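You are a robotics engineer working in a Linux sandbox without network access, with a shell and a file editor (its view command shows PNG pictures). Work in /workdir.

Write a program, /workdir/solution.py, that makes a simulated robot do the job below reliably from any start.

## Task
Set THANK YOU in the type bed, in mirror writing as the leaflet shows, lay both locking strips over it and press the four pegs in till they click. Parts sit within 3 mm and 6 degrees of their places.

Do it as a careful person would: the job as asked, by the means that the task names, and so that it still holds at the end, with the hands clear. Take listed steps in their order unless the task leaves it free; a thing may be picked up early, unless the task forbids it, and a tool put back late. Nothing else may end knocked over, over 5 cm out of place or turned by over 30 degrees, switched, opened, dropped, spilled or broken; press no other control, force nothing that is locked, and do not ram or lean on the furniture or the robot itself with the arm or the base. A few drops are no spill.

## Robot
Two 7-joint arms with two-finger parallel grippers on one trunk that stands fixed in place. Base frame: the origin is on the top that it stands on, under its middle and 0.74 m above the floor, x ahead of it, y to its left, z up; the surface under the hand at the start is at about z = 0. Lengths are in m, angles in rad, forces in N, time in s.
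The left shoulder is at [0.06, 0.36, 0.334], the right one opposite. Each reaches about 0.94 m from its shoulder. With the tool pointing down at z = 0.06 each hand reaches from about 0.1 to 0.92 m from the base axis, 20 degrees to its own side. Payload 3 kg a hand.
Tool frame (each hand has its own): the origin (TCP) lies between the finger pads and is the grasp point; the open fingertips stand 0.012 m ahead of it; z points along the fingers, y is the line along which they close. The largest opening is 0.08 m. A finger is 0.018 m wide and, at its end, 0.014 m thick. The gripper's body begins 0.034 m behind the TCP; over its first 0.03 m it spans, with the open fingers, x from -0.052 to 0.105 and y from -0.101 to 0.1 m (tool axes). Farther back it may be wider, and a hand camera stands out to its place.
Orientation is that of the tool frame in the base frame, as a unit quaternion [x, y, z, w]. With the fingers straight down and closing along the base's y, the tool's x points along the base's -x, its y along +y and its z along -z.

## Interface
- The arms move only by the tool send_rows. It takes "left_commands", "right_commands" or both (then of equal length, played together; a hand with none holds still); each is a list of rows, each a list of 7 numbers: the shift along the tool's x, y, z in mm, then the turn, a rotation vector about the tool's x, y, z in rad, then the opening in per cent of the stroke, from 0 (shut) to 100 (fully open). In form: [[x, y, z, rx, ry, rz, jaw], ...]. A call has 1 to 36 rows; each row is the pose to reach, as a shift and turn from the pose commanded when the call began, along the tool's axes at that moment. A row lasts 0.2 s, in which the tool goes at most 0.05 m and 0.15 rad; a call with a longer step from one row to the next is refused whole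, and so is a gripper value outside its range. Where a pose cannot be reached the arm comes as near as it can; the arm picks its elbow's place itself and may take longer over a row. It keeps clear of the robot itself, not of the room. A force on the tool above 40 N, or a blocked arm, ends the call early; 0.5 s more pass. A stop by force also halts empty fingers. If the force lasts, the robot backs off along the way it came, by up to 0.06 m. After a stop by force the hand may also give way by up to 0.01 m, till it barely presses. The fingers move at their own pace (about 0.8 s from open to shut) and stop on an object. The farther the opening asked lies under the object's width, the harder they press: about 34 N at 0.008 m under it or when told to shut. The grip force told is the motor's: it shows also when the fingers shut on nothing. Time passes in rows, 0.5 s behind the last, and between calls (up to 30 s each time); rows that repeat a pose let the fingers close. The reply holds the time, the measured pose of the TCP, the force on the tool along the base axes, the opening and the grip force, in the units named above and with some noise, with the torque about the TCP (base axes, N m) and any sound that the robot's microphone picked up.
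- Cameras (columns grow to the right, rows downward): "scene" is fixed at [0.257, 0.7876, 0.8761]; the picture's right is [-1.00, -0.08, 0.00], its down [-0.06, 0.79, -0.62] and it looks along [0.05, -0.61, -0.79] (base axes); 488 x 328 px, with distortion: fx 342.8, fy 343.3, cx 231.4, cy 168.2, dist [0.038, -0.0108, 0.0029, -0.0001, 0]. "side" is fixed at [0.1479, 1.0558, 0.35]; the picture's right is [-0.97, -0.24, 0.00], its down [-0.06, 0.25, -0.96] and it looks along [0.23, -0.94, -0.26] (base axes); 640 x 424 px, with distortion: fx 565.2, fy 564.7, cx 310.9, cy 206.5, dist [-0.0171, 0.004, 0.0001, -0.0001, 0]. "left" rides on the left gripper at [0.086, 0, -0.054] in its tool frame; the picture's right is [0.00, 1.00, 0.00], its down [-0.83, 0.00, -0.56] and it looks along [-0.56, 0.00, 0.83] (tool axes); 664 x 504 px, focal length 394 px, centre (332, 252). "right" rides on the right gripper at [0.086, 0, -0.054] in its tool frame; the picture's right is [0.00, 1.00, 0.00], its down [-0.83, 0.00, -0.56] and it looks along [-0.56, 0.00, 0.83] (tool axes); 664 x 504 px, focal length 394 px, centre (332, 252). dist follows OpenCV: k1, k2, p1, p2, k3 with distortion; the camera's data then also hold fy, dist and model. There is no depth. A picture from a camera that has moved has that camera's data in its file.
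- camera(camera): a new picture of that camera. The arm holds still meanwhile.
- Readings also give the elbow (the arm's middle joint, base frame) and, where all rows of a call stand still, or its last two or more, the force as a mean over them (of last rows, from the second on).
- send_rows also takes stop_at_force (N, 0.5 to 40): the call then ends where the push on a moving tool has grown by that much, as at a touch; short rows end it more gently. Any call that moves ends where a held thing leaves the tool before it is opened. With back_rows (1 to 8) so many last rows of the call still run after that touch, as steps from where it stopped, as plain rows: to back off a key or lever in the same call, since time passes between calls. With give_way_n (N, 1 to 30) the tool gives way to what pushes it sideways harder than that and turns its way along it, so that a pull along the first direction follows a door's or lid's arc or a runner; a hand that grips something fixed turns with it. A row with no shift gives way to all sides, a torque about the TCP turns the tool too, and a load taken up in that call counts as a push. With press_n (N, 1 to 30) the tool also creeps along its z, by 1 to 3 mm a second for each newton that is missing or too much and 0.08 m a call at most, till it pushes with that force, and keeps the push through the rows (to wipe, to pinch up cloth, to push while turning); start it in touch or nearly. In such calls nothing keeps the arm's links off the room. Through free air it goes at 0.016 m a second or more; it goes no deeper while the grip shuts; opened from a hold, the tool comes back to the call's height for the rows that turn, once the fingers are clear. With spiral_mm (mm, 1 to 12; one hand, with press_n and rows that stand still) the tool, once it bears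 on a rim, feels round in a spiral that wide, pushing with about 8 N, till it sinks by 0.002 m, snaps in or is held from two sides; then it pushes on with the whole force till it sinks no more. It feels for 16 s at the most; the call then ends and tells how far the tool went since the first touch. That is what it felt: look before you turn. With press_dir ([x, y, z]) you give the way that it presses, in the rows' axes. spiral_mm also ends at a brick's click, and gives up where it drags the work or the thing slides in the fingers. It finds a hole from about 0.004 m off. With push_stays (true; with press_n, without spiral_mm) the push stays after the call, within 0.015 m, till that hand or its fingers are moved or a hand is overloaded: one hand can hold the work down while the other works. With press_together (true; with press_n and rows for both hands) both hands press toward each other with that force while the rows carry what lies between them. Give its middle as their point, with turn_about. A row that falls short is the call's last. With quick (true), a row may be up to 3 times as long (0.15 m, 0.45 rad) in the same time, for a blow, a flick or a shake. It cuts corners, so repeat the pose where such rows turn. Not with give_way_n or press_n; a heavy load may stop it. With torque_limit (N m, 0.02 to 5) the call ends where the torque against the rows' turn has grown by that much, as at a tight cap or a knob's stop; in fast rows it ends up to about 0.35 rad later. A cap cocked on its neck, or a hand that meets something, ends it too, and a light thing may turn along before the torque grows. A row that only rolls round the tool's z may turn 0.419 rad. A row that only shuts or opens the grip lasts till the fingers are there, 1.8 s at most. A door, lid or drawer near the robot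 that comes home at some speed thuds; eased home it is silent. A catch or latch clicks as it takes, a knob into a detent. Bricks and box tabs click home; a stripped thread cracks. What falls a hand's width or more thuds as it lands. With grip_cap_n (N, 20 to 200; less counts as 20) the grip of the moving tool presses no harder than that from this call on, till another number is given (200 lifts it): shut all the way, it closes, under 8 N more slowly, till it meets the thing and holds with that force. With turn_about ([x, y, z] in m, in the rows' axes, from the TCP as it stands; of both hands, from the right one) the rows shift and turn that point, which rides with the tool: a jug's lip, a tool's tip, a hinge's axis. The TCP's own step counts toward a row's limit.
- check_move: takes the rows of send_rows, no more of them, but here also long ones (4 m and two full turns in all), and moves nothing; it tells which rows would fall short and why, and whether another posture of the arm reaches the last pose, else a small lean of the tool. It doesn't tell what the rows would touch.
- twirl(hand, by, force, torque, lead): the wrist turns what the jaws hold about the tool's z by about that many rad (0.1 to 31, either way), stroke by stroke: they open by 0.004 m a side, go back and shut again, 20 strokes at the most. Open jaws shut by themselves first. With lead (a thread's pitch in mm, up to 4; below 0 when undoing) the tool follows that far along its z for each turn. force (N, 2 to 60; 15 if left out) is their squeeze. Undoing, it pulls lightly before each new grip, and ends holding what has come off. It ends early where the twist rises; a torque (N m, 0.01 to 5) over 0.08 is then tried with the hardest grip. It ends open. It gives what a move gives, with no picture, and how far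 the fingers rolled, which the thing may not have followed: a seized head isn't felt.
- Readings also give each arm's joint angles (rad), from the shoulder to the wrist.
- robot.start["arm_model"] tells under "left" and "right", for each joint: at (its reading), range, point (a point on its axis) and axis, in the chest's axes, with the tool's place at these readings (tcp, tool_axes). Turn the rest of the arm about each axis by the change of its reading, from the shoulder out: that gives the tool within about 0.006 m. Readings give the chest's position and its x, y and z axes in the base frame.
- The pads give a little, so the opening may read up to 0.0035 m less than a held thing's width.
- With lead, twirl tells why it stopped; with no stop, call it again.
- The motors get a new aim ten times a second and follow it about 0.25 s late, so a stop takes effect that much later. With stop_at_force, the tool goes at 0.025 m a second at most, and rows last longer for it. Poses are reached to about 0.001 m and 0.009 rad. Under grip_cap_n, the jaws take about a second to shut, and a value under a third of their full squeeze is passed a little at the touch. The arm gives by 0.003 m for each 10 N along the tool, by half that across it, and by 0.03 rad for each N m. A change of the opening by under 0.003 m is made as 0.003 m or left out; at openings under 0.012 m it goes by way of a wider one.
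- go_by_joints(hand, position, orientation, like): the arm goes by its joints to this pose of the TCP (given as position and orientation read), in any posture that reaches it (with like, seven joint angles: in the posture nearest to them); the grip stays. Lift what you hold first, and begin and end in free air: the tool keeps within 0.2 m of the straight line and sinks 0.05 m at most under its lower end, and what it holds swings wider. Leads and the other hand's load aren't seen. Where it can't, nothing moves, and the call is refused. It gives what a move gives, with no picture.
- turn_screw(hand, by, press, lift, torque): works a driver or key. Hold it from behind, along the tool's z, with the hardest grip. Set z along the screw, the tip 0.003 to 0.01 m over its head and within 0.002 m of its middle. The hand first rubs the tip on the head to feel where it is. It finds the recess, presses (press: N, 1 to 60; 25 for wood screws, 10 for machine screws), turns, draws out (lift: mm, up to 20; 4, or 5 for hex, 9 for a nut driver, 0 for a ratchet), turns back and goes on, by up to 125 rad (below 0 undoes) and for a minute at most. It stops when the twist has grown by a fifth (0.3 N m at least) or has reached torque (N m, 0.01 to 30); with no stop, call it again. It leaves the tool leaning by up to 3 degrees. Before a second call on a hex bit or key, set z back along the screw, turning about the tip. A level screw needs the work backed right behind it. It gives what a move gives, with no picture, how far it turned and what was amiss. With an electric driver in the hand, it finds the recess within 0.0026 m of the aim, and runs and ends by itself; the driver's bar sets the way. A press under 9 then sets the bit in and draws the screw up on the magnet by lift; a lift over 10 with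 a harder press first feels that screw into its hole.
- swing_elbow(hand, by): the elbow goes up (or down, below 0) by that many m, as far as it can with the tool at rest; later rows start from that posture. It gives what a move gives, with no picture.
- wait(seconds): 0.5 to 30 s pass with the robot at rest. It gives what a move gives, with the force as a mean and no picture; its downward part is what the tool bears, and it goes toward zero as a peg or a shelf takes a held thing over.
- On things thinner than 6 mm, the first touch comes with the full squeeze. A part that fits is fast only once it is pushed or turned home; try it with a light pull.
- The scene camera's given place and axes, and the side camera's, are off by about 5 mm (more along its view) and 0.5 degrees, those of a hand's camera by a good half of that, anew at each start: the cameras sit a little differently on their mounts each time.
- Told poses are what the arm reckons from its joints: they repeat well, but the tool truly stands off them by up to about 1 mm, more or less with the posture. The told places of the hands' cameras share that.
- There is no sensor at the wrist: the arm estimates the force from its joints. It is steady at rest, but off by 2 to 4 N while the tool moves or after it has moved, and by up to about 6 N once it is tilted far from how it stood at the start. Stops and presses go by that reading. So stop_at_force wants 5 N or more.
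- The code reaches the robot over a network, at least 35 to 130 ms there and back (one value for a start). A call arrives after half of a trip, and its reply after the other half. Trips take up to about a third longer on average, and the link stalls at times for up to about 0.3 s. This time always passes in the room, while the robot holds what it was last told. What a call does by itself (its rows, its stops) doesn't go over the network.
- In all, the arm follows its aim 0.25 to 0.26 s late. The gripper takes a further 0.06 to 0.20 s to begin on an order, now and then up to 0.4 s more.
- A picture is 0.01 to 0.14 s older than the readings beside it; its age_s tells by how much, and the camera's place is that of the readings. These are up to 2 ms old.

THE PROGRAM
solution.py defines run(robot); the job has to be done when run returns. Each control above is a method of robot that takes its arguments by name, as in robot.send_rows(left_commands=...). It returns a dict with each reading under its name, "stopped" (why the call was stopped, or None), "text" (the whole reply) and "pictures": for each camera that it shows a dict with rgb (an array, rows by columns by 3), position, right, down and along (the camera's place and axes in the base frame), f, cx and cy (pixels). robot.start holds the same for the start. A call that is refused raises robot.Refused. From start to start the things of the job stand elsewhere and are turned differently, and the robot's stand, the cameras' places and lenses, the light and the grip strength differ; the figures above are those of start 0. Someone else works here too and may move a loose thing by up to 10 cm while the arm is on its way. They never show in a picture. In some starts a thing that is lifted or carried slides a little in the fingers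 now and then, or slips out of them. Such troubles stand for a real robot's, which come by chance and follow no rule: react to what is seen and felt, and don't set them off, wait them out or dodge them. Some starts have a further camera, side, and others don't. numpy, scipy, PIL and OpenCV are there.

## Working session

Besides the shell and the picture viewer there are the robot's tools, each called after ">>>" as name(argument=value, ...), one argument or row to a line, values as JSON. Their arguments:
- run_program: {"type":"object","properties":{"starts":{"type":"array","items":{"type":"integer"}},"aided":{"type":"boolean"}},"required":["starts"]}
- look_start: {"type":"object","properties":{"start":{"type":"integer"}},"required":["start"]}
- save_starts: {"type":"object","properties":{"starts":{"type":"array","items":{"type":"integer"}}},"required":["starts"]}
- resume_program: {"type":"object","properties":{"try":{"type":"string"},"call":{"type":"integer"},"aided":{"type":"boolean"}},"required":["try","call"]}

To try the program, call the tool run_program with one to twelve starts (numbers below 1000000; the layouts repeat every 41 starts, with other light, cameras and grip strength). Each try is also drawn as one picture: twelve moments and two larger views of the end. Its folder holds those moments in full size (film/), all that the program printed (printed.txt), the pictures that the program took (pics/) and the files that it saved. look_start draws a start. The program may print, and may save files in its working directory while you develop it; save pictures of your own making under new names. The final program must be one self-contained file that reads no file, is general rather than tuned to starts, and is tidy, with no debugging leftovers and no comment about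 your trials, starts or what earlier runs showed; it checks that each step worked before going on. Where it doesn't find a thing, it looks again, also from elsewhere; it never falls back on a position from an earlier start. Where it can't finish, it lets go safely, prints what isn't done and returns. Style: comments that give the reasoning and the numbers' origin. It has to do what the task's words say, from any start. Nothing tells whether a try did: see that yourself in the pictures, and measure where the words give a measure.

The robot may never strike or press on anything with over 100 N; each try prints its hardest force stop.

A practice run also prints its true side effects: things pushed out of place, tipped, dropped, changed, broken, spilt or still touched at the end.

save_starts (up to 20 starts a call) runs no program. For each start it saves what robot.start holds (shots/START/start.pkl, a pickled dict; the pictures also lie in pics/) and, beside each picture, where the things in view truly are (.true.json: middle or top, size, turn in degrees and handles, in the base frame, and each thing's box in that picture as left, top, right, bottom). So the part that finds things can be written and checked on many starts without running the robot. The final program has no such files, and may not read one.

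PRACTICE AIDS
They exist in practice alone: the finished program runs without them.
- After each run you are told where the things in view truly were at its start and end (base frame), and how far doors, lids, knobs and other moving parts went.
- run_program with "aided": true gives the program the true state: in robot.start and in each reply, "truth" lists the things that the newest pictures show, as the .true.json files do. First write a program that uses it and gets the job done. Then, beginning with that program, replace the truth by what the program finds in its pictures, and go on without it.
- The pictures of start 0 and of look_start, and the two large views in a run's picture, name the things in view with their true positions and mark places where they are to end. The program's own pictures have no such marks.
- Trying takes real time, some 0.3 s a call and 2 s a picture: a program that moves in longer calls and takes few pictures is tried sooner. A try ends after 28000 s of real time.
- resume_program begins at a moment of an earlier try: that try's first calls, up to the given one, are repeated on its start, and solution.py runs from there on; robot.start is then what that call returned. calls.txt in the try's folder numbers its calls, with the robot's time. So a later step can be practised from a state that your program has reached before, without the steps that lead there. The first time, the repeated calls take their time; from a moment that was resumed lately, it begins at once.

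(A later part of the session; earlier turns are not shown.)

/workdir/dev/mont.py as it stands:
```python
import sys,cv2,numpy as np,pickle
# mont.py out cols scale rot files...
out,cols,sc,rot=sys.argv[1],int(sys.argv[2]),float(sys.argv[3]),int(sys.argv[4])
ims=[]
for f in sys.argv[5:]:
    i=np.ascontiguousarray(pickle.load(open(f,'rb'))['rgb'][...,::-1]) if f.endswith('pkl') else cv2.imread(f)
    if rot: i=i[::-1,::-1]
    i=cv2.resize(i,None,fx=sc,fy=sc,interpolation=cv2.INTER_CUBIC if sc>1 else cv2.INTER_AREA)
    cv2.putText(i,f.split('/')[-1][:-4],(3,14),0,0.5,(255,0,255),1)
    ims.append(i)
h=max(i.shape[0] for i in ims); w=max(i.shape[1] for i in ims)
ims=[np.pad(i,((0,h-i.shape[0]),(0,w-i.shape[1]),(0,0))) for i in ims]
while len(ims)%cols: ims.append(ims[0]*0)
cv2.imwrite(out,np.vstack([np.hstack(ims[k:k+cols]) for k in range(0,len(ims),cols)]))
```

>>> run_program(
  starts=[143,144,145,146,147,148,149,150,151,152,153,154],
)

```text
start 143: the program ran to its end; ended at 1007 s after 691 calls; force stops 0; side effects: none; picture: runs/059_start143/film.png
truly, at the start (base frame, m): letter t block middle [0.357, 0.459, 0.019], turned 69.0 degrees; letter h block middle [0.588, -0.147, 0.019], turned 120.0 degrees; letter a block middle [0.203, 0.166, 0.019], turned 8.0 degrees; letter n block middle [0.31, -0.229, 0.019], turned -111.0 degrees; letter k block middle [0.345, 0.248, 0.019], turned 134.0 degrees; long locking strip middle [0.465, 0.376, 0.004], turned 74.0 degrees; letter y block middle [0.101, -0.183, 0.019], turned 162.0 degrees; letter o block middle [0.443, 0.229, 0.019], turned -78.0 degrees; letter u block middle [0.191, 0.019, 0.019], turned -88.0 degrees; short locking strip middle [0.481, 0.049, 0.004], turned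 -89.0 degrees; locking peg middle [0.443, 0.114, 0.012], turned -175.0 degrees; locking peg middle [0.435, 0.171, 0.009], turned 113.0 degrees; locking peg middle [0.429, -0.013, 0.009], turned 19.0 degrees; locking peg middle [0.396, 0.015, 0.009], turned -15.0 degrees; leaflet middle [0.651, 0.115, 0.133], turned -91.0 degrees; letter l block middle [0.28, -0.145, 0.019], turned -110.0 degrees
truly, at the end (base frame, m): letter t block middle [0.339, 0.04, 0.031], turned -90.0 degrees; letter h block middle [0.339, 0.07, 0.031], turned 90.0 degrees; letter a block middle [0.339, 0.1, 0.031], turned -90.0 degrees; letter n block middle [0.339, 0.13, 0.031], turned -90.0 degrees; letter k block middle [0.339, 0.16, 0.031], turned -90.0 degrees; long locking strip middle [0.339, 0.1, 0.03], turned -90.0 degrees; letter y block middle [0.281, 0.07, 0.031], turned -90.0 degrees; letter o block middle [0.281, 0.1, 0.031], turned -90.0 degrees; letter u block middle [0.281, 0.13, 0.031], turned -90.0 degrees; short locking strip middle [0.281, 0.1, 0.03], turned 90.0 degrees; locking peg middle [0.339, 0.19, 0.034], turned 50.0 degrees; locking peg middle [0.281, 0.16, 0.034], turned 105.0 degrees; locking peg middle [0.339, 0.01, 0.034], turned 105.0 degrees; locking peg middle [0.281, 0.04, 0.034], turned -16.0 degrees; letter e block middle [0.285, 0.41, 0.019], turned -75.0 degrees
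Notice: a peg slipped out of the right hand; looking for it.
Done: THANK YOU is set, both strips lie over it and all four pegs clicked.

start 144: the program ran to its end; ended at 1078 s after 740 calls; force stops 0; side effects: none; picture: runs/059_start144/film.png
truly, at the start (base frame, m): letter t block middle [0.154, 0.075, 0.019], turned -134.0 degrees; letter h block middle [0.467, 0.027, 0.019], turned 153.0 degrees; letter a block middle [0.214, 0.367, 0.019], turned 122.0 degrees; letter n block middle [0.152, -0.114, 0.019], turned 132.0 degrees; letter k block middle [0.095, 0.117, 0.019], turned -67.0 degrees; long locking strip middle [0.386, 0.171, 0.004], turned -155.0 degrees; letter y block middle [0.288, -0.2, 0.019], turned -85.0 degrees; letter o block middle [0.23, 0.141, 0.019], turned -142.0 degrees; letter u block middle [0.356, -0.381, 0.019], turned 42.0 degrees; short locking strip middle [0.398, 0.016, 0.004], turned -87.0 degrees; locking peg middle [0.458, -0.047, 0.009], turned 117.0 degrees; locking peg middle [0.393, -0.095, 0.009], turned -102.0 degrees; locking peg middle [0.299, -0.429, 0.009], turned -32.0 degrees; locking peg middle [0.039, -0.107, 0.009], turned 70.0 degrees; leaflet middle [0.603, -0.038, 0.133], turned -90.0 degrees; carton of blank cards middle [0.64, -0.62, 0.035], turned -83.0 degrees
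truly, at the end (base frame, m): letter t block middle [0.289, -0.06, 0.031], turned -90.0 degrees; letter h block middle [0.289, -0.03, 0.031], turned 90.0 degrees; letter a block middle [0.289, 0.0, 0.031], turned -90.0 degrees; letter n block middle [0.289, 0.03, 0.031], turned 90.0 degrees; letter k block middle [0.289, 0.06, 0.031], turned -90.0 degrees; long locking strip middle [0.29, 0.0, 0.03], turned 90.0 degrees; letter y block middle [0.231, -0.03, 0.031], turned -90.0 degrees; letter o block middle [0.231, 0.0, 0.031], turned 90.0 degrees; letter u block middle [0.231, 0.03, 0.031], turned -90.0 degrees; short locking strip middle [0.231, 0.0, 0.03], turned 90.0 degrees; locking peg middle [0.289, -0.09, 0.034], turned 75.0 degrees; locking peg middle [0.289, 0.09, 0.034], turned -100.0 degrees; locking peg middle [0.231, -0.06, 0.034], turned 77.0 degrees; locking peg middle [0.231, 0.06, 0.034], turned 105.0 degrees
Done: THANK YOU is set, both strips lie over it and all four pegs clicked.

start 145: the program ran to its end; ended at 973 s after 650 calls; force stops 0; side effects: none; picture: runs/059_start145/film.png
truly, at the start (base frame, m): letter t block middle [0.504, 0.311, 0.019], turned -93.0 degrees; letter h block middle [0.264, 0.012, 0.019], turned 3.0 degrees; letter a block middle [0.449, 0.208, 0.019], turned -7.0 degrees; letter n block middle [0.205, 0.143, 0.019], turned 106.0 degrees; letter k block middle [0.164, 0.261, 0.019], turned 171.0 degrees; long locking strip middle [0.368, 0.506, 0.004], turned 109.0 degrees; letter y block middle [0.367, -0.187, 0.019], turned 54.0 degrees; letter o block middle [0.18, 0.44, 0.019], turned -111.0 degrees; letter u block middle [0.334, -0.139, 0.019], turned -96.0 degrees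; short locking strip middle [0.451, 0.102, 0.004], turned 147.0 degrees; locking peg middle [0.511, -0.032, 0.009], turned 163.0 degrees; locking peg middle [0.09, 0.003, 0.009], turned 156.0 degrees; locking peg middle [0.174, -0.125, 0.009], turned 2.0 degrees; locking peg middle [0.337, -0.065, 0.009], turned 28.0 degrees; leaflet middle [0.652, 0.192, 0.133], turned -92.0 degrees; letter e block middle [0.285, 0.51, 0.019], turned -75.0 degrees
truly, at the end (base frame, m): letter t block middle [0.339, 0.14, 0.031], turned -90.0 degrees; letter h block middle [0.339, 0.17, 0.031], turned 90.0 degrees; letter a block middle [0.339, 0.2, 0.031], turned -90.0 degrees; letter n block middle [0.339, 0.23, 0.031], turned 90.0 degrees; letter k block middle [0.339, 0.26, 0.031], turned -90.0 degrees; long locking strip middle [0.339, 0.2, 0.03], turned -90.0 degrees; letter y block middle [0.281, 0.17, 0.031], turned -90.0 degrees; letter o block middle [0.281, 0.2, 0.031], turned -90.0 degrees; letter u block middle [0.281, 0.23, 0.031], turned -90.0 degrees; short locking strip middle [0.281, 0.2, 0.03], turned -90.0 degrees; locking peg middle [0.339, 0.11, 0.034], turned 75.0 degrees; locking peg middle [0.281, 0.14, 0.034], turned 74.0 degrees; locking peg middle [0.281, 0.26, 0.034], turned 87.0 degrees; locking peg middle [0.339, 0.29, 0.034], turned 75.0 degrees; letter e block middle [0.285, 0.51, 0.019], turned -75.0 degrees
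Done: THANK YOU is set, both strips lie over it and all four pegs clicked.

start 146: the program ran to its end; ended at 1170 s after 772 calls; force stops 0; side effects: none; picture: runs/059_start146/film.png
truly, at the start (base frame, m): letter t block middle [0.147, 0.11, 0.019], turned 149.0 degrees; letter h block middle [0.178, -0.072, 0.019], turned -62.0 degrees; letter a block middle [0.316, 0.322, 0.019], turned 27.0 degrees; letter n block middle [0.139, -0.207, 0.019], turned -180.0 degrees; letter k block middle [0.499, 0.223, 0.019], turned 111.0 degrees; long locking strip middle [0.52, 0.43, 0.004], turned 78.0 degrees; letter y block middle [0.302, -0.088, 0.019], turned 151.0 degrees; letter o block middle [0.149, 0.05, 0.019], turned 0.0 degrees; letter u block middle [0.361, -0.09, 0.019], turned -134.0 degrees; short locking strip middle [0.423, 0.171, 0.004], turned -100.0 degrees; locking peg middle [0.493, 0.101, 0.009], turned 119.0 degrees; locking peg middle [0.466, 0.006, 0.009], turned -44.0 degrees; locking peg middle [0.402, -0.034, 0.009], turned -146.0 degrees; locking peg middle [0.512, -0.22, 0.009], turned -118.0 degrees; leaflet middle [0.665, 0.1, 0.133], turned -90.0 degrees; letter l block middle [0.28, -0.145, 0.019], turned -110.0 degrees
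truly, at the end (base frame, m): letter t block middle [0.339, 0.04, 0.031], turned -90.0 degrees; letter h block middle [0.339, 0.07, 0.031], turned -90.0 degrees; letter a block middle [0.339, 0.1, 0.031], turned -90.0 degrees; letter n block middle [0.339, 0.13, 0.031], turned 90.0 degrees; letter k block middle [0.339, 0.16, 0.031], turned -90.0 degrees; long locking strip middle [0.339, 0.1, 0.03], turned -90.0 degrees; letter y block middle [0.281, 0.07, 0.031], turned -90.0 degrees; letter o block middle [0.281, 0.1, 0.031], turned 90.0 degrees; letter u block middle [0.281, 0.13, 0.031], turned -90.0 degrees; short locking strip middle [0.281, 0.1, 0.03], turned -90.0 degrees; locking peg middle [0.339, 0.01, 0.034], turned 91.0 degrees; locking peg middle [0.281, 0.16, 0.034], turned 104.0 degrees; locking peg middle [0.339, 0.19, 0.034], turned -104.0 degrees; locking peg middle [0.281, 0.04, 0.034], turned -90.0 degrees; letter e block middle [0.285, 0.41, 0.019], turned -75.0 degrees
Notice: block T slipped out of the right hand; looking for it.
Notice: block T may have rolled over; looking for it.
Done: THANK YOU is set, both strips lie over it and all four pegs clicked.

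start 147: the program ran to its end; ended at 867 s after 595 calls; force stops 0; side effects: none; picture: runs/059_start147/film.png
truly, at the start (base frame, m): letter t block middle [0.445, 0.213, 0.019], turned -3.0 degrees; letter h block middle [0.134, 0.179, 0.019], turned -122.0 degrees; letter a block middle [0.24, -0.074, 0.019], turned 76.0 degrees; letter n block middle [0.299, -0.094, 0.019], turned 7.0 degrees; letter k block middle [0.303, 0.247, 0.019], turned -27.0 degrees; long locking strip middle [0.48, 0.443, 0.004], turned -88.0 degrees; letter y block middle [0.443, -0.122, 0.019], turned 135.0 degrees; letter o block middle [0.367, 0.308, 0.019], turned 152.0 degrees; letter u block middle [0.343, -0.264, 0.019], turned 91.0 degrees; short locking strip middle [0.411, 0.108, 0.004], turned 114.0 degrees; locking peg middle [0.075, -0.015, 0.009], turned 167.0 degrees; locking peg middle [0.384, 0.212, 0.009], turned 179.0 degrees; locking peg middle [0.191, -0.075, 0.009], turned 13.0 degrees; locking peg middle [0.131, -0.095, 0.009], turned 88.0 degrees; leaflet middle [0.614, 0.1, 0.133], turned -90.0 degrees; carton of blank cards middle [0.64, -0.52, 0.035], turned -83.0 degrees
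truly, at the end (base frame, m): letter t block middle [0.289, 0.04, 0.031], turned -90.0 degrees; letter h block middle [0.289, 0.07, 0.031], turned -90.0 degrees; letter a block middle [0.289, 0.1, 0.031], turned -90.0 degrees; letter n block middle [0.289, 0.13, 0.031], turned 90.0 degrees; letter k block middle [0.289, 0.16, 0.031], turned -90.0 degrees; long locking strip middle [0.289, 0.1, 0.03], turned 90.0 degrees; letter y block middle [0.231, 0.07, 0.031], turned -90.0 degrees; letter o block middle [0.231, 0.1, 0.031], turned 90.0 degrees; letter u block middle [0.231, 0.13, 0.031], turned -90.0 degrees; short locking strip middle [0.232, 0.1, 0.03], turned 90.0 degrees; locking peg middle [0.231, 0.04, 0.034], turned 105.0 degrees; locking peg middle [0.289, 0.19, 0.034], turned 95.0 degrees; locking peg middle [0.289, 0.01, 0.034], turned 92.0 degrees; locking peg middle [0.231, 0.16, 0.034], turned 104.0 degrees; letter e block middle [0.235, 0.41, 0.019], turned -75.0 degrees
Notice: block N is no longer where it was; looking for it.
Done: THANK YOU is set, both strips lie over it and all four pegs clicked.

start 148: the program ran to its end; ended at 933 s after 642 calls; force stops 0; side effects: none; picture: runs/059_start148/film.png
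truly, at the start (base frame, m): letter t block middle [0.124, 0.174, 0.019], turned 19.0 degrees; letter h block middle [0.291, -0.183, 0.019], turned -96.0 degrees; letter a block middle [0.409, 0.053, 0.019], turned -10.0 degrees; letter n block middle [0.444, -0.104, 0.019], turned -171.0 degrees; letter k block middle [0.434, 0.185, 0.019], turned 78.0 degrees; long locking strip middle [0.411, 0.318, 0.004], turned -58.0 degrees; letter y block middle [0.201, -0.132, 0.019], turned 30.0 degrees; letter o block middle [0.373, 0.178, 0.019], turned -174.0 degrees; letter u block middle [0.458, -0.007, 0.019], turned 73.0 degrees; short locking strip middle [0.133, 0.033, 0.004], turned -105.0 degrees; locking peg middle [0.229, -0.218, 0.009], turned -19.0 degrees; locking peg middle [0.493, -0.293, 0.009], turned 13.0 degrees; locking peg middle [0.378, -0.114, 0.009], turned -171.0 degrees; locking peg middle [0.319, -0.126, 0.009], turned -111.0 degrees; leaflet middle [0.651, -0.092, 0.133], turned -90.0 degrees; letter l block middle [0.28, -0.245, 0.019], turned -110.0 degrees
truly, at the end (base frame, m): letter t block middle [0.339, -0.06, 0.031], turned -90.0 degrees; letter h block middle [0.339, -0.03, 0.031], turned -90.0 degrees; letter a block middle [0.339, 0.0, 0.031], turned -90.0 degrees; letter n block middle [0.339, 0.03, 0.031], turned -90.0 degrees; letter k block middle [0.339, 0.06, 0.031], turned -90.0 degrees; long locking strip middle [0.339, 0.0, 0.03], turned -90.0 degrees; letter y block middle [0.281, -0.03, 0.031], turned -90.0 degrees; letter o block middle [0.281, 0.0, 0.031], turned 90.0 degrees; letter u block middle [0.281, 0.03, 0.031], turned -90.0 degrees; short locking strip middle [0.281, 0.0, 0.03], turned 90.0 degrees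; locking peg middle [0.281, 0.06, 0.034], turned 102.0 degrees; locking peg middle [0.281, -0.06, 0.034], turned -75.0 degrees; locking peg middle [0.339, -0.09, 0.034], turned -106.0 degrees; locking peg middle [0.339, 0.09, 0.034], turned -106.0 degrees
Done: THANK YOU is set, both strips lie over it and all four pegs clicked.

start 149: the program ran to its end; ended at 977 s after 666 calls; force stops 0; side effects: none; picture: runs/059_start149/film.png
truly, at the start (base frame, m): letter t block middle [0.372, 0.245, 0.019], turned -76.0 degrees; letter h block middle [0.177, -0.036, 0.019], turned 78.0 degrees; letter a block middle [0.463, 0.137, 0.019], turned -72.0 degrees; letter n block middle [0.206, 0.071, 0.019], turned -161.0 degrees; letter k block middle [0.299, -0.155, 0.019], turned -127.0 degrees; long locking strip middle [0.422, 0.387, 0.004], turned 11.0 degrees; letter y block middle [0.439, -0.427, 0.019], turned 12.0 degrees; letter o block middle [0.179, 0.173, 0.019], turned -157.0 degrees; letter u block middle [0.326, -0.295, 0.019], turned 141.0 degrees; short locking strip middle [0.469, -0.066, 0.004], turned -171.0 degrees; locking peg middle [0.371, -0.451, 0.009], turned -75.0 degrees; locking peg middle [0.228, -0.408, 0.009], turned -130.0 degrees; locking peg middle [0.494, -0.059, 0.01], turned -114.0 degrees; locking peg middle [0.449, 0.003, 0.009], turned -62.0 degrees; leaflet middle [0.665, -0.026, 0.133], turned -90.0 degrees; letter l block middle [0.28, -0.245, 0.019], turned -110.0 degrees
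truly, at the end (base frame, m): letter t block middle [0.339, -0.06, 0.031], turned -90.0 degrees; letter h block middle [0.339, -0.03, 0.031], turned 90.0 degrees; letter a block middle [0.339, 0.0, 0.031], turned -90.0 degrees; letter n block middle [0.339, 0.03, 0.031], turned -90.0 degrees; letter k block middle [0.339, 0.06, 0.031], turned -90.0 degrees; long locking strip middle [0.339, 0.001, 0.03], turned -90.0 degrees; letter y block middle [0.281, -0.03, 0.031], turned -90.0 degrees; letter o block middle [0.281, 0.0, 0.031], turned -90.0 degrees; letter u block middle [0.281, 0.03, 0.031], turned -90.0 degrees; short locking strip middle [0.281, 0.0, 0.03], turned -90.0 degrees; locking peg middle [0.339, -0.09, 0.034], turned 75.0 degrees; locking peg middle [0.281, -0.06, 0.034], turned -136.0 degrees; locking peg middle [0.339, 0.09, 0.034], turned -76.0 degrees
Notice: a peg slipped out of the right hand; looking for it.
Notice: a peg slipped out of the left hand; looking for it.
Done: THANK YOU is set, both strips lie over it and all four pegs clicked.

start 150: the program ran to its end; ended at 813 s after 562 calls; force stops 1, the hardest at 40 N; side effects: none; picture: runs/059_start150/film.png
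truly, at the start (base frame, m): letter t block middle [0.3, 0.211, 0.019], turned -85.0 degrees; letter h block middle [0.475, -0.037, 0.019], turned -69.0 degrees; letter a block middle [0.298, 0.315, 0.019], turned 0.0 degrees; letter n block middle [0.185, 0.074, 0.019], turned -132.0 degrees; letter k block middle [0.339, 0.388, 0.019], turned -77.0 degrees; long locking strip middle [0.486, 0.42, 0.004], turned -179.0 degrees; letter y block middle [0.155, -0.188, 0.019], turned -77.0 degrees; letter o block middle [0.434, 0.053, 0.019], turned 147.0 degrees; letter u block middle [0.144, -0.02, 0.019], turned -108.0 degrees; short locking strip middle [0.489, 0.226, 0.004], turned -83.0 degrees; locking peg middle [0.491, 0.106, 0.009], turned -150.0 degrees; locking peg middle [0.316, -0.128, 0.009], turned 136.0 degrees; locking peg middle [0.531, -0.328, 0.009], turned 146.0 degrees; locking peg middle [0.204, -0.057, 0.009], turned 176.0 degrees; leaflet middle [0.664, 0.05, 0.133], turned -90.0 degrees; letter l block middle [0.28, -0.195, 0.019], turned -110.0 degrees
truly, at the end (base frame, m): letter t block middle [0.339, -0.01, 0.031], turned -90.0 degrees; letter h block middle [0.339, 0.02, 0.031], turned -90.0 degrees; letter a block middle [0.339, 0.05, 0.031], turned -90.0 degrees; letter n block middle [0.339, 0.08, 0.031], turned -90.0 degrees; letter k block middle [0.339, 0.11, 0.031], turned -90.0 degrees; long locking strip middle [0.339, 0.05, 0.03], turned 90.0 degrees; letter y block middle [0.281, 0.02, 0.031], turned -90.0 degrees; letter o block middle [0.281, 0.05, 0.031], turned 90.0 degrees; letter u block middle [0.281, 0.08, 0.031], turned -90.0 degrees; short locking strip middle [0.281, 0.05, 0.03], turned -90.0 degrees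; locking peg middle [0.339, -0.04, 0.034], turned 89.0 degrees; locking peg middle [0.281, 0.11, 0.034], turned 95.0 degrees; locking peg middle [0.281, -0.01, 0.034], turned -76.0 degrees; locking peg middle [0.339, 0.14, 0.034], turned 93.0 degrees; letter e block middle [0.285, 0.36, 0.019], turned -75.0 degrees
Done: THANK YOU is set, both strips lie over it and all four pegs clicked.

start 151: the program ran to its end; ended at 985 s after 663 calls; force stops 0; side effects: none; picture: runs/059_start151/film.png
truly, at the start (base frame, m): letter t block middle [0.509, 0.362, 0.019], turned -90.0 degrees; letter h block middle [0.555, -0.326, 0.019], turned 94.0 degrees; letter a block middle [0.147, 0.238, 0.019], turned 27.0 degrees; letter n block middle [0.108, -0.182, 0.019], turned -71.0 degrees; letter k block middle [0.515, 0.041, 0.019], turned -166.0 degrees; long locking strip middle [0.397, 0.287, 0.004], turned -102.0 degrees; letter y block middle [0.469, -0.067, 0.019], turned -126.0 degrees; letter o block middle [0.174, -0.047, 0.019], turned 173.0 degrees; letter u block middle [0.353, -0.197, 0.019], turned 45.0 degrees; short locking strip middle [0.444, 0.067, 0.004], turned -95.0 degrees; locking peg middle [0.401, 0.006, 0.009], turned -12.0 degrees; locking peg middle [0.519, -0.236, 0.009], turned 110.0 degrees; locking peg middle [0.5, -0.119, 0.009], turned -59.0 degrees; locking peg middle [0.428, -0.416, 0.009], turned -127.0 degrees; letter e block middle [0.285, 0.31, 0.019], turned -75.0 degrees; leaflet middle [0.657, -0.025, 0.133], turned -92.0 degrees
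truly, at the end (base frame, m): letter t block middle [0.339, -0.06, 0.031], turned -90.0 degrees; letter h block middle [0.339, -0.03, 0.031], turned 90.0 degrees; letter a block middle [0.339, 0.0, 0.031], turned -90.0 degrees; letter n block middle [0.339, 0.03, 0.031], turned -90.0 degrees; letter k block middle [0.339, 0.06, 0.031], turned -90.0 degrees; long locking strip middle [0.339, 0.0, 0.03], turned -90.0 degrees; letter y block middle [0.281, -0.03, 0.031], turned -90.0 degrees; letter o block middle [0.281, 0.0, 0.031], turned -90.0 degrees; letter u block middle [0.281, 0.03, 0.031], turned -90.0 degrees; short locking strip middle [0.281, 0.0, 0.03], turned -90.0 degrees; locking peg middle [0.339, 0.09, 0.034], turned -104.0 degrees; locking peg middle [0.281, 0.06, 0.034], turned -80.0 degrees; locking peg middle [0.339, -0.09, 0.034], turned -75.0 degrees; locking peg middle [0.281, -0.06, 0.034], turned -85.0 degrees
Notice: block T is no longer where it was; looking for it.
Done: THANK YOU is set, both strips lie over it and all four pegs clicked.

start 152: the program ran to its end; ended at 922 s after 617 calls; force stops 0; side effects: none; picture: runs/059_start152/film.png
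truly, at the start (base frame, m): letter t block middle [0.472, 0.232, 0.019], turned 53.0 degrees; letter h block middle [0.214, -0.128, 0.019], turned 146.0 degrees; letter a block middle [0.321, 0.359, 0.019], turned -141.0 degrees; letter n block middle [0.268, -0.067, 0.019], turned 95.0 degrees; letter k block middle [0.203, 0.094, 0.019], turned 176.0 degrees; long locking strip middle [0.447, 0.465, 0.004], turned 30.0 degrees; letter y block middle [0.223, -0.244, 0.019], turned 103.0 degrees; letter o block middle [0.455, 0.326, 0.019], turned 20.0 degrees; letter u block middle [0.498, 0.01, 0.019], turned -7.0 degrees; short locking strip middle [0.318, 0.257, 0.004], turned -6.0 degrees; locking peg middle [0.402, -0.266, 0.009], turned -57.0 degrees; locking peg middle [0.368, -0.188, 0.009], turned -62.0 degrees; locking peg middle [0.453, 0.092, 0.009], turned -46.0 degrees; locking peg middle [0.394, -0.035, 0.009], turned -3.0 degrees; leaflet middle [0.639, 0.112, 0.133], turned -89.0 degrees; letter e block middle [0.285, 0.41, 0.019], turned -75.0 degrees
truly, at the end (base frame, m): letter t block middle [0.339, 0.04, 0.031], turned -90.0 degrees; letter h block middle [0.339, 0.07, 0.031], turned 90.0 degrees; letter a block middle [0.339, 0.1, 0.031], turned -90.0 degrees; letter n block middle [0.339, 0.13, 0.031], turned 90.0 degrees; letter k block middle [0.339, 0.16, 0.031], turned -90.0 degrees; long locking strip middle [0.339, 0.1, 0.03], turned -90.0 degrees; letter y block middle [0.281, 0.07, 0.031], turned -90.0 degrees; letter o block middle [0.281, 0.1, 0.031], turned -90.0 degrees; letter u block middle [0.281, 0.13, 0.031], turned -90.0 degrees; short locking strip middle [0.281, 0.1, 0.03], turned 90.0 degrees; locking peg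 middle [0.281, 0.16, 0.034], turned 106.0 degrees; locking peg middle [0.281, 0.04, 0.034], turned -90.0 degrees; locking peg middle [0.339, 0.19, 0.034], turned -93.0 degrees; locking peg middle [0.339, 0.01, 0.034], turned -105.0 degrees; letter e block middle [0.285, 0.41, 0.019], turned -75.0 degrees
Notice: a peg slipped out of the left hand; looking for it.
Done: THANK YOU is set, both strips lie over it and all four pegs clicked.

start 153: the program ran to its end; ended at 862 s after 590 calls; force stops 0; side effects: none; picture: runs/059_start153/film.png
truly, at the start (base frame, m): letter t block middle [0.191, 0.273, 0.019], turned 154.0 degrees; letter h block middle [0.505, -0.135, 0.019], turned 166.0 degrees; letter a block middle [0.429, 0.184, 0.019], turned 51.0 degrees; letter n block middle [0.511, -0.057, 0.019], turned 80.0 degrees; letter k block middle [0.282, 0.242, 0.019], turned 81.0 degrees; long locking strip middle [0.371, 0.33, 0.004], turned -167.0 degrees; letter y block middle [0.471, -0.276, 0.019], turned 70.0 degrees; letter o block middle [0.484, 0.184, 0.019], turned 130.0 degrees; letter u block middle [0.279, -0.3, 0.019], turned -80.0 degrees; short locking strip middle [0.165, 0.098, 0.004], turned 77.0 degrees; locking peg middle [0.226, -0.134, 0.009], turned 92.0 degrees; locking peg middle [0.398, -0.297, 0.009], turned 174.0 degrees; locking peg middle [0.454, 0.084, 0.009], turned -118.0 degrees; locking peg middle [0.193, -0.065, 0.009], turned 84.0 degrees; leaflet middle [0.659, 0.07, 0.133], turned -89.0 degrees; letter l block middle [0.28, -0.145, 0.019], turned -110.0 degrees
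truly, at the end (base frame, m): letter t block middle [0.339, 0.04, 0.031], turned -90.0 degrees; letter h block middle [0.339, 0.07, 0.031], turned -90.0 degrees; letter a block middle [0.339, 0.1, 0.031], turned -90.0 degrees; letter n block middle [0.339, 0.13, 0.031], turned 90.0 degrees; letter k block middle [0.339, 0.16, 0.031], turned -90.0 degrees; long locking strip middle [0.339, 0.1, 0.03], turned 90.0 degrees; letter y block middle [0.281, 0.07, 0.031], turned -90.0 degrees; letter o block middle [0.281, 0.1, 0.031], turned 90.0 degrees; letter u block middle [0.281, 0.13, 0.031], turned -90.0 degrees; short locking strip middle [0.281, 0.1, 0.03], turned 90.0 degrees; locking peg middle [0.281, 0.04, 0.034], turned 88.0 degrees; locking peg middle [0.339, 0.19, 0.034], turned -105.0 degrees; locking peg middle [0.339, 0.01, 0.034], turned -101.0 degrees; locking peg middle [0.281, 0.16, 0.034], turned 93.0 degrees; letter e block middle [0.285, 0.41, 0.019], turned -75.0 degrees
Done: THANK YOU is set, both strips lie over it and all four pegs clicked.

start 154: the program ran to its end; ended at 946 s after 621 calls; force stops 0; side effects: none; picture: runs/059_start154/film.png
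truly, at the start (base frame, m): letter t block middle [0.417, 0.347, 0.019], turned 152.0 degrees; letter h block middle [0.328, -0.18, 0.019], turned 86.0 degrees; letter a block middle [0.517, -0.073, 0.019], turned -175.0 degrees; letter n block middle [0.497, -0.263, 0.019], turned -54.0 degrees; letter k block middle [0.172, 0.033, 0.019], turned -58.0 degrees; long locking strip middle [0.477, 0.146, 0.004], turned -104.0 degrees; letter y block middle [0.331, -0.225, 0.019], turned -113.0 degrees; letter o block middle [0.323, 0.15, 0.019], turned -137.0 degrees; letter u block middle [0.302, -0.386, 0.019], turned 1.0 degrees; short locking strip middle [0.442, -0.065, 0.004], turned 103.0 degrees; locking peg middle [0.281, -0.159, 0.009], turned 35.0 degrees; locking peg middle [0.385, -0.095, 0.009], turned 17.0 degrees; locking peg middle [0.346, -0.292, 0.009], turned 174.0 degrees; locking peg middle [0.433, -0.033, 0.008], turned 123.0 degrees; leaflet middle [0.663, -0.012, 0.133], turned -91.0 degrees; letter l block middle [0.28, -0.245, 0.019], turned -110.0 degrees
truly, at the end (base frame, m): letter t block middle [0.339, -0.06, 0.031], turned -90.0 degrees; letter h block middle [0.339, -0.03, 0.031], turned 90.0 degrees; letter a block middle [0.339, 0.0, 0.031], turned -90.0 degrees; letter n block middle [0.339, 0.03, 0.031], turned 90.0 degrees; letter k block middle [0.339, 0.06, 0.031], turned -90.0 degrees; long locking strip middle [0.339, 0.0, 0.03], turned -90.0 degrees; letter y block middle [0.281, -0.03, 0.031], turned -90.0 degrees; letter o block middle [0.281, 0.0, 0.031], turned -90.0 degrees; letter u block middle [0.281, 0.03, 0.031], turned -90.0 degrees; short locking strip middle [0.281, 0.0, 0.03], turned 90.0 degrees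; locking peg middle [0.339, 0.09, 0.034], turned 86.0 degrees; locking peg middle [0.339, -0.09, 0.034], turned 5.0 degrees; locking peg middle [0.281, -0.06, 0.034], turned 90.0 degrees; locking peg middle [0.281, 0.06, 0.034], turned -105.0 degrees
Notice: the long strip slipped out of the left hand; looking for it.
Done: THANK YOU is set, both strips lie over it and all four pegs clicked.
```

```bash
cd /workdir && md5sum solution.py && for s in $(seq 143 154); do ls runs/059_start$s/pics/*.png | sort -V | tail -1; done > /tmp/last.txt; cat /tmp/last.txt; python dev/mont.py /tmp/last12.png 4 0.6 0 $(cat /tmp/last.txt); python dev/mont.py /tmp/l149.png 2 1.0 0 $(ls runs/059_start149/pics/*.png | sort -V | tail -2)
```

```text
bc4bf58c876b39207b996b1e1a16f41c  solution.py
runs/059_start143/pics/745_left.png
runs/059_start144/pics/797_right.png
runs/059_start145/pics/702_left.png
runs/059_start146/pics/827_left.png
runs/059_start147/pics/646_left.png
runs/059_start148/pics/695_left.png
runs/059_start149/pics/720_right.png
runs/059_start150/pics/610_left.png
runs/059_start151/pics/715_right.png
runs/059_start152/pics/667_left.png
runs/059_start153/pics/641_left.png
runs/059_start154/pics/676_left.png
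```

View /tmp/l149.png

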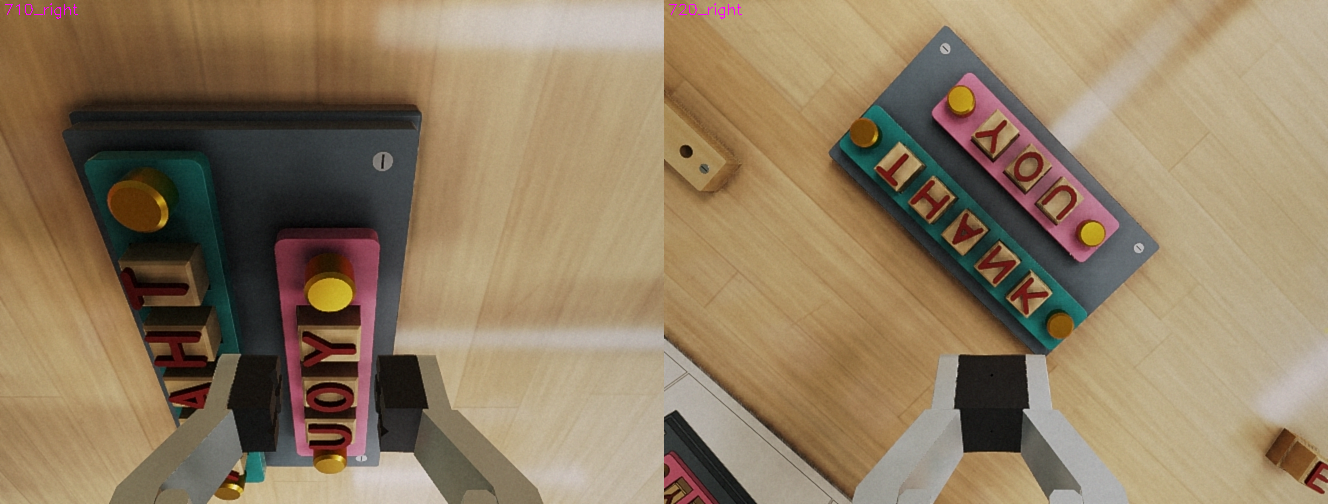

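View /tmp/last12.png

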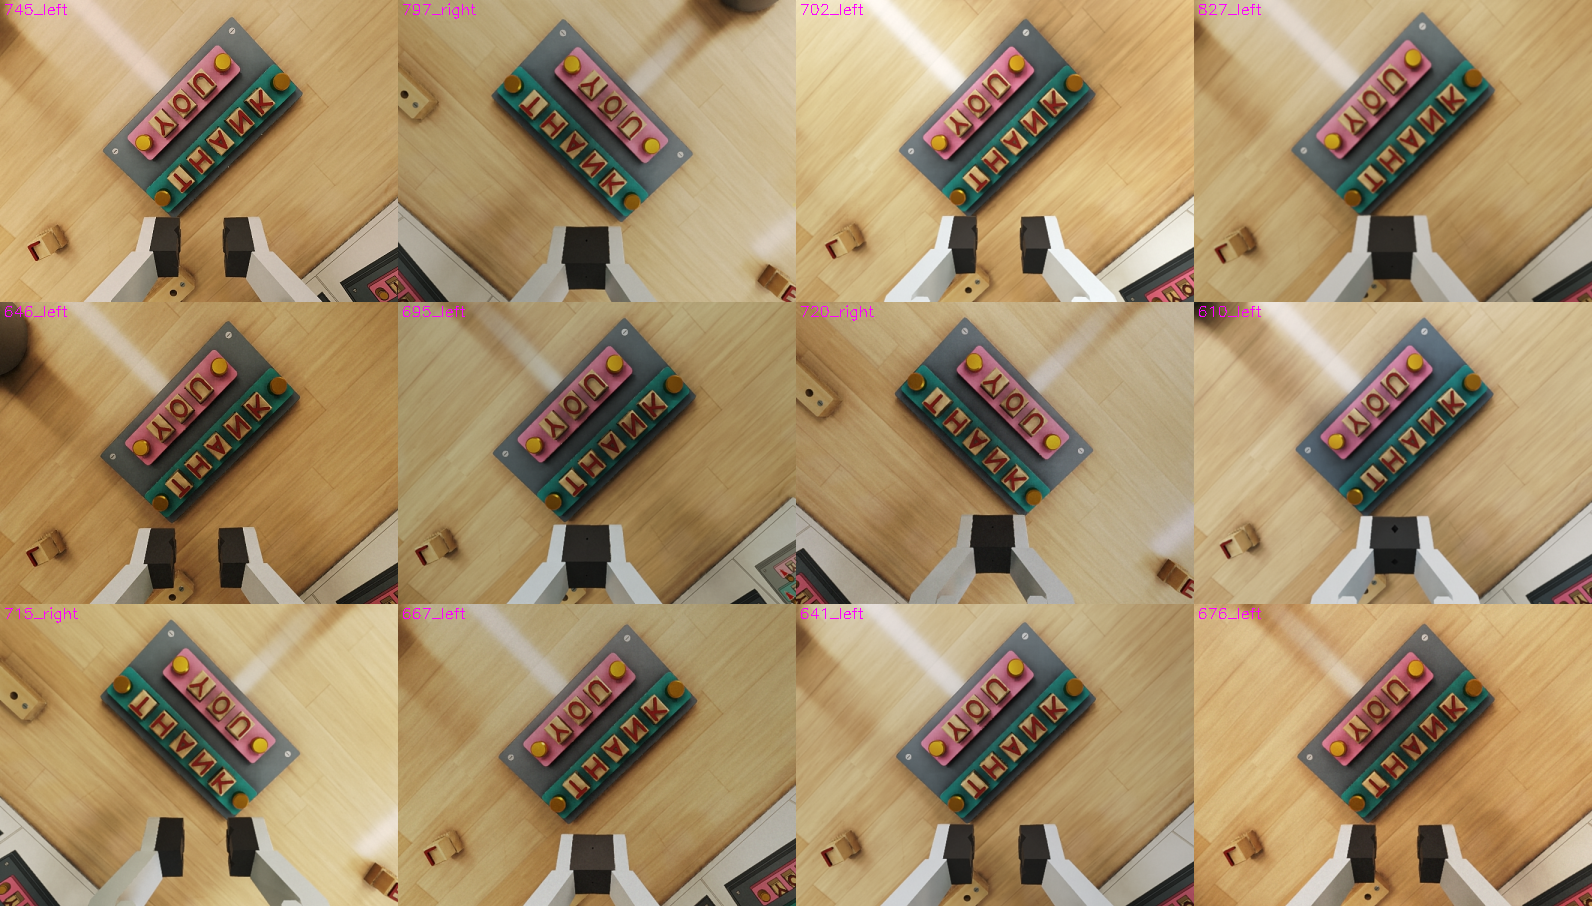

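```bash
cd /workdir && D="runs/043_start* runs/044_start* runs/059_start*"; ls -d $D | wc -l; for d in $D; do md5sum < $d/solution.py; done | sort | uniq -c; md5sum solution.py; for k in "^Done" "^Not done" "slipped" "no longer where" "rolled over"; do echo "$k: tries $(for d in $D; do grep -l "$k" $d/printed.txt; done | wc -l), times $(for d in $D; do grep "$k" $d/printed.txt; done | wc -l)"; done; for d in $D; do grep Notice $d/printed.txt; done | sed -E 's/Notice: (block .|a peg|the \w+ strip) //' | sort | uniq -c; cat runs/043_start116/printed.txt
```

```text
36
     36 bc4bf58c876b39207b996b1e1a16f41c  -
bc4bf58c876b39207b996b1e1a16f41c  solution.py
^Done: tries 35, times 35
^Not done: tries 1, times 1
slipped: tries 12, times 17
no longer where: tries 9, times 11
rolled over: tries 4, times 4
     11 is no longer where it was; looking for it.
      4 may have rolled over; looking for it.
     11 slipped out of the left hand; looking for it.
      6 slipped out of the right hand; looking for it.
Notice: the short strip slipped out of the right hand; looking for it.
Notice: a peg slipped out of the right hand; looking for it.
Not done (a peg is not in its place: no hand can get at a peg). Still to be set: a peg.
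```

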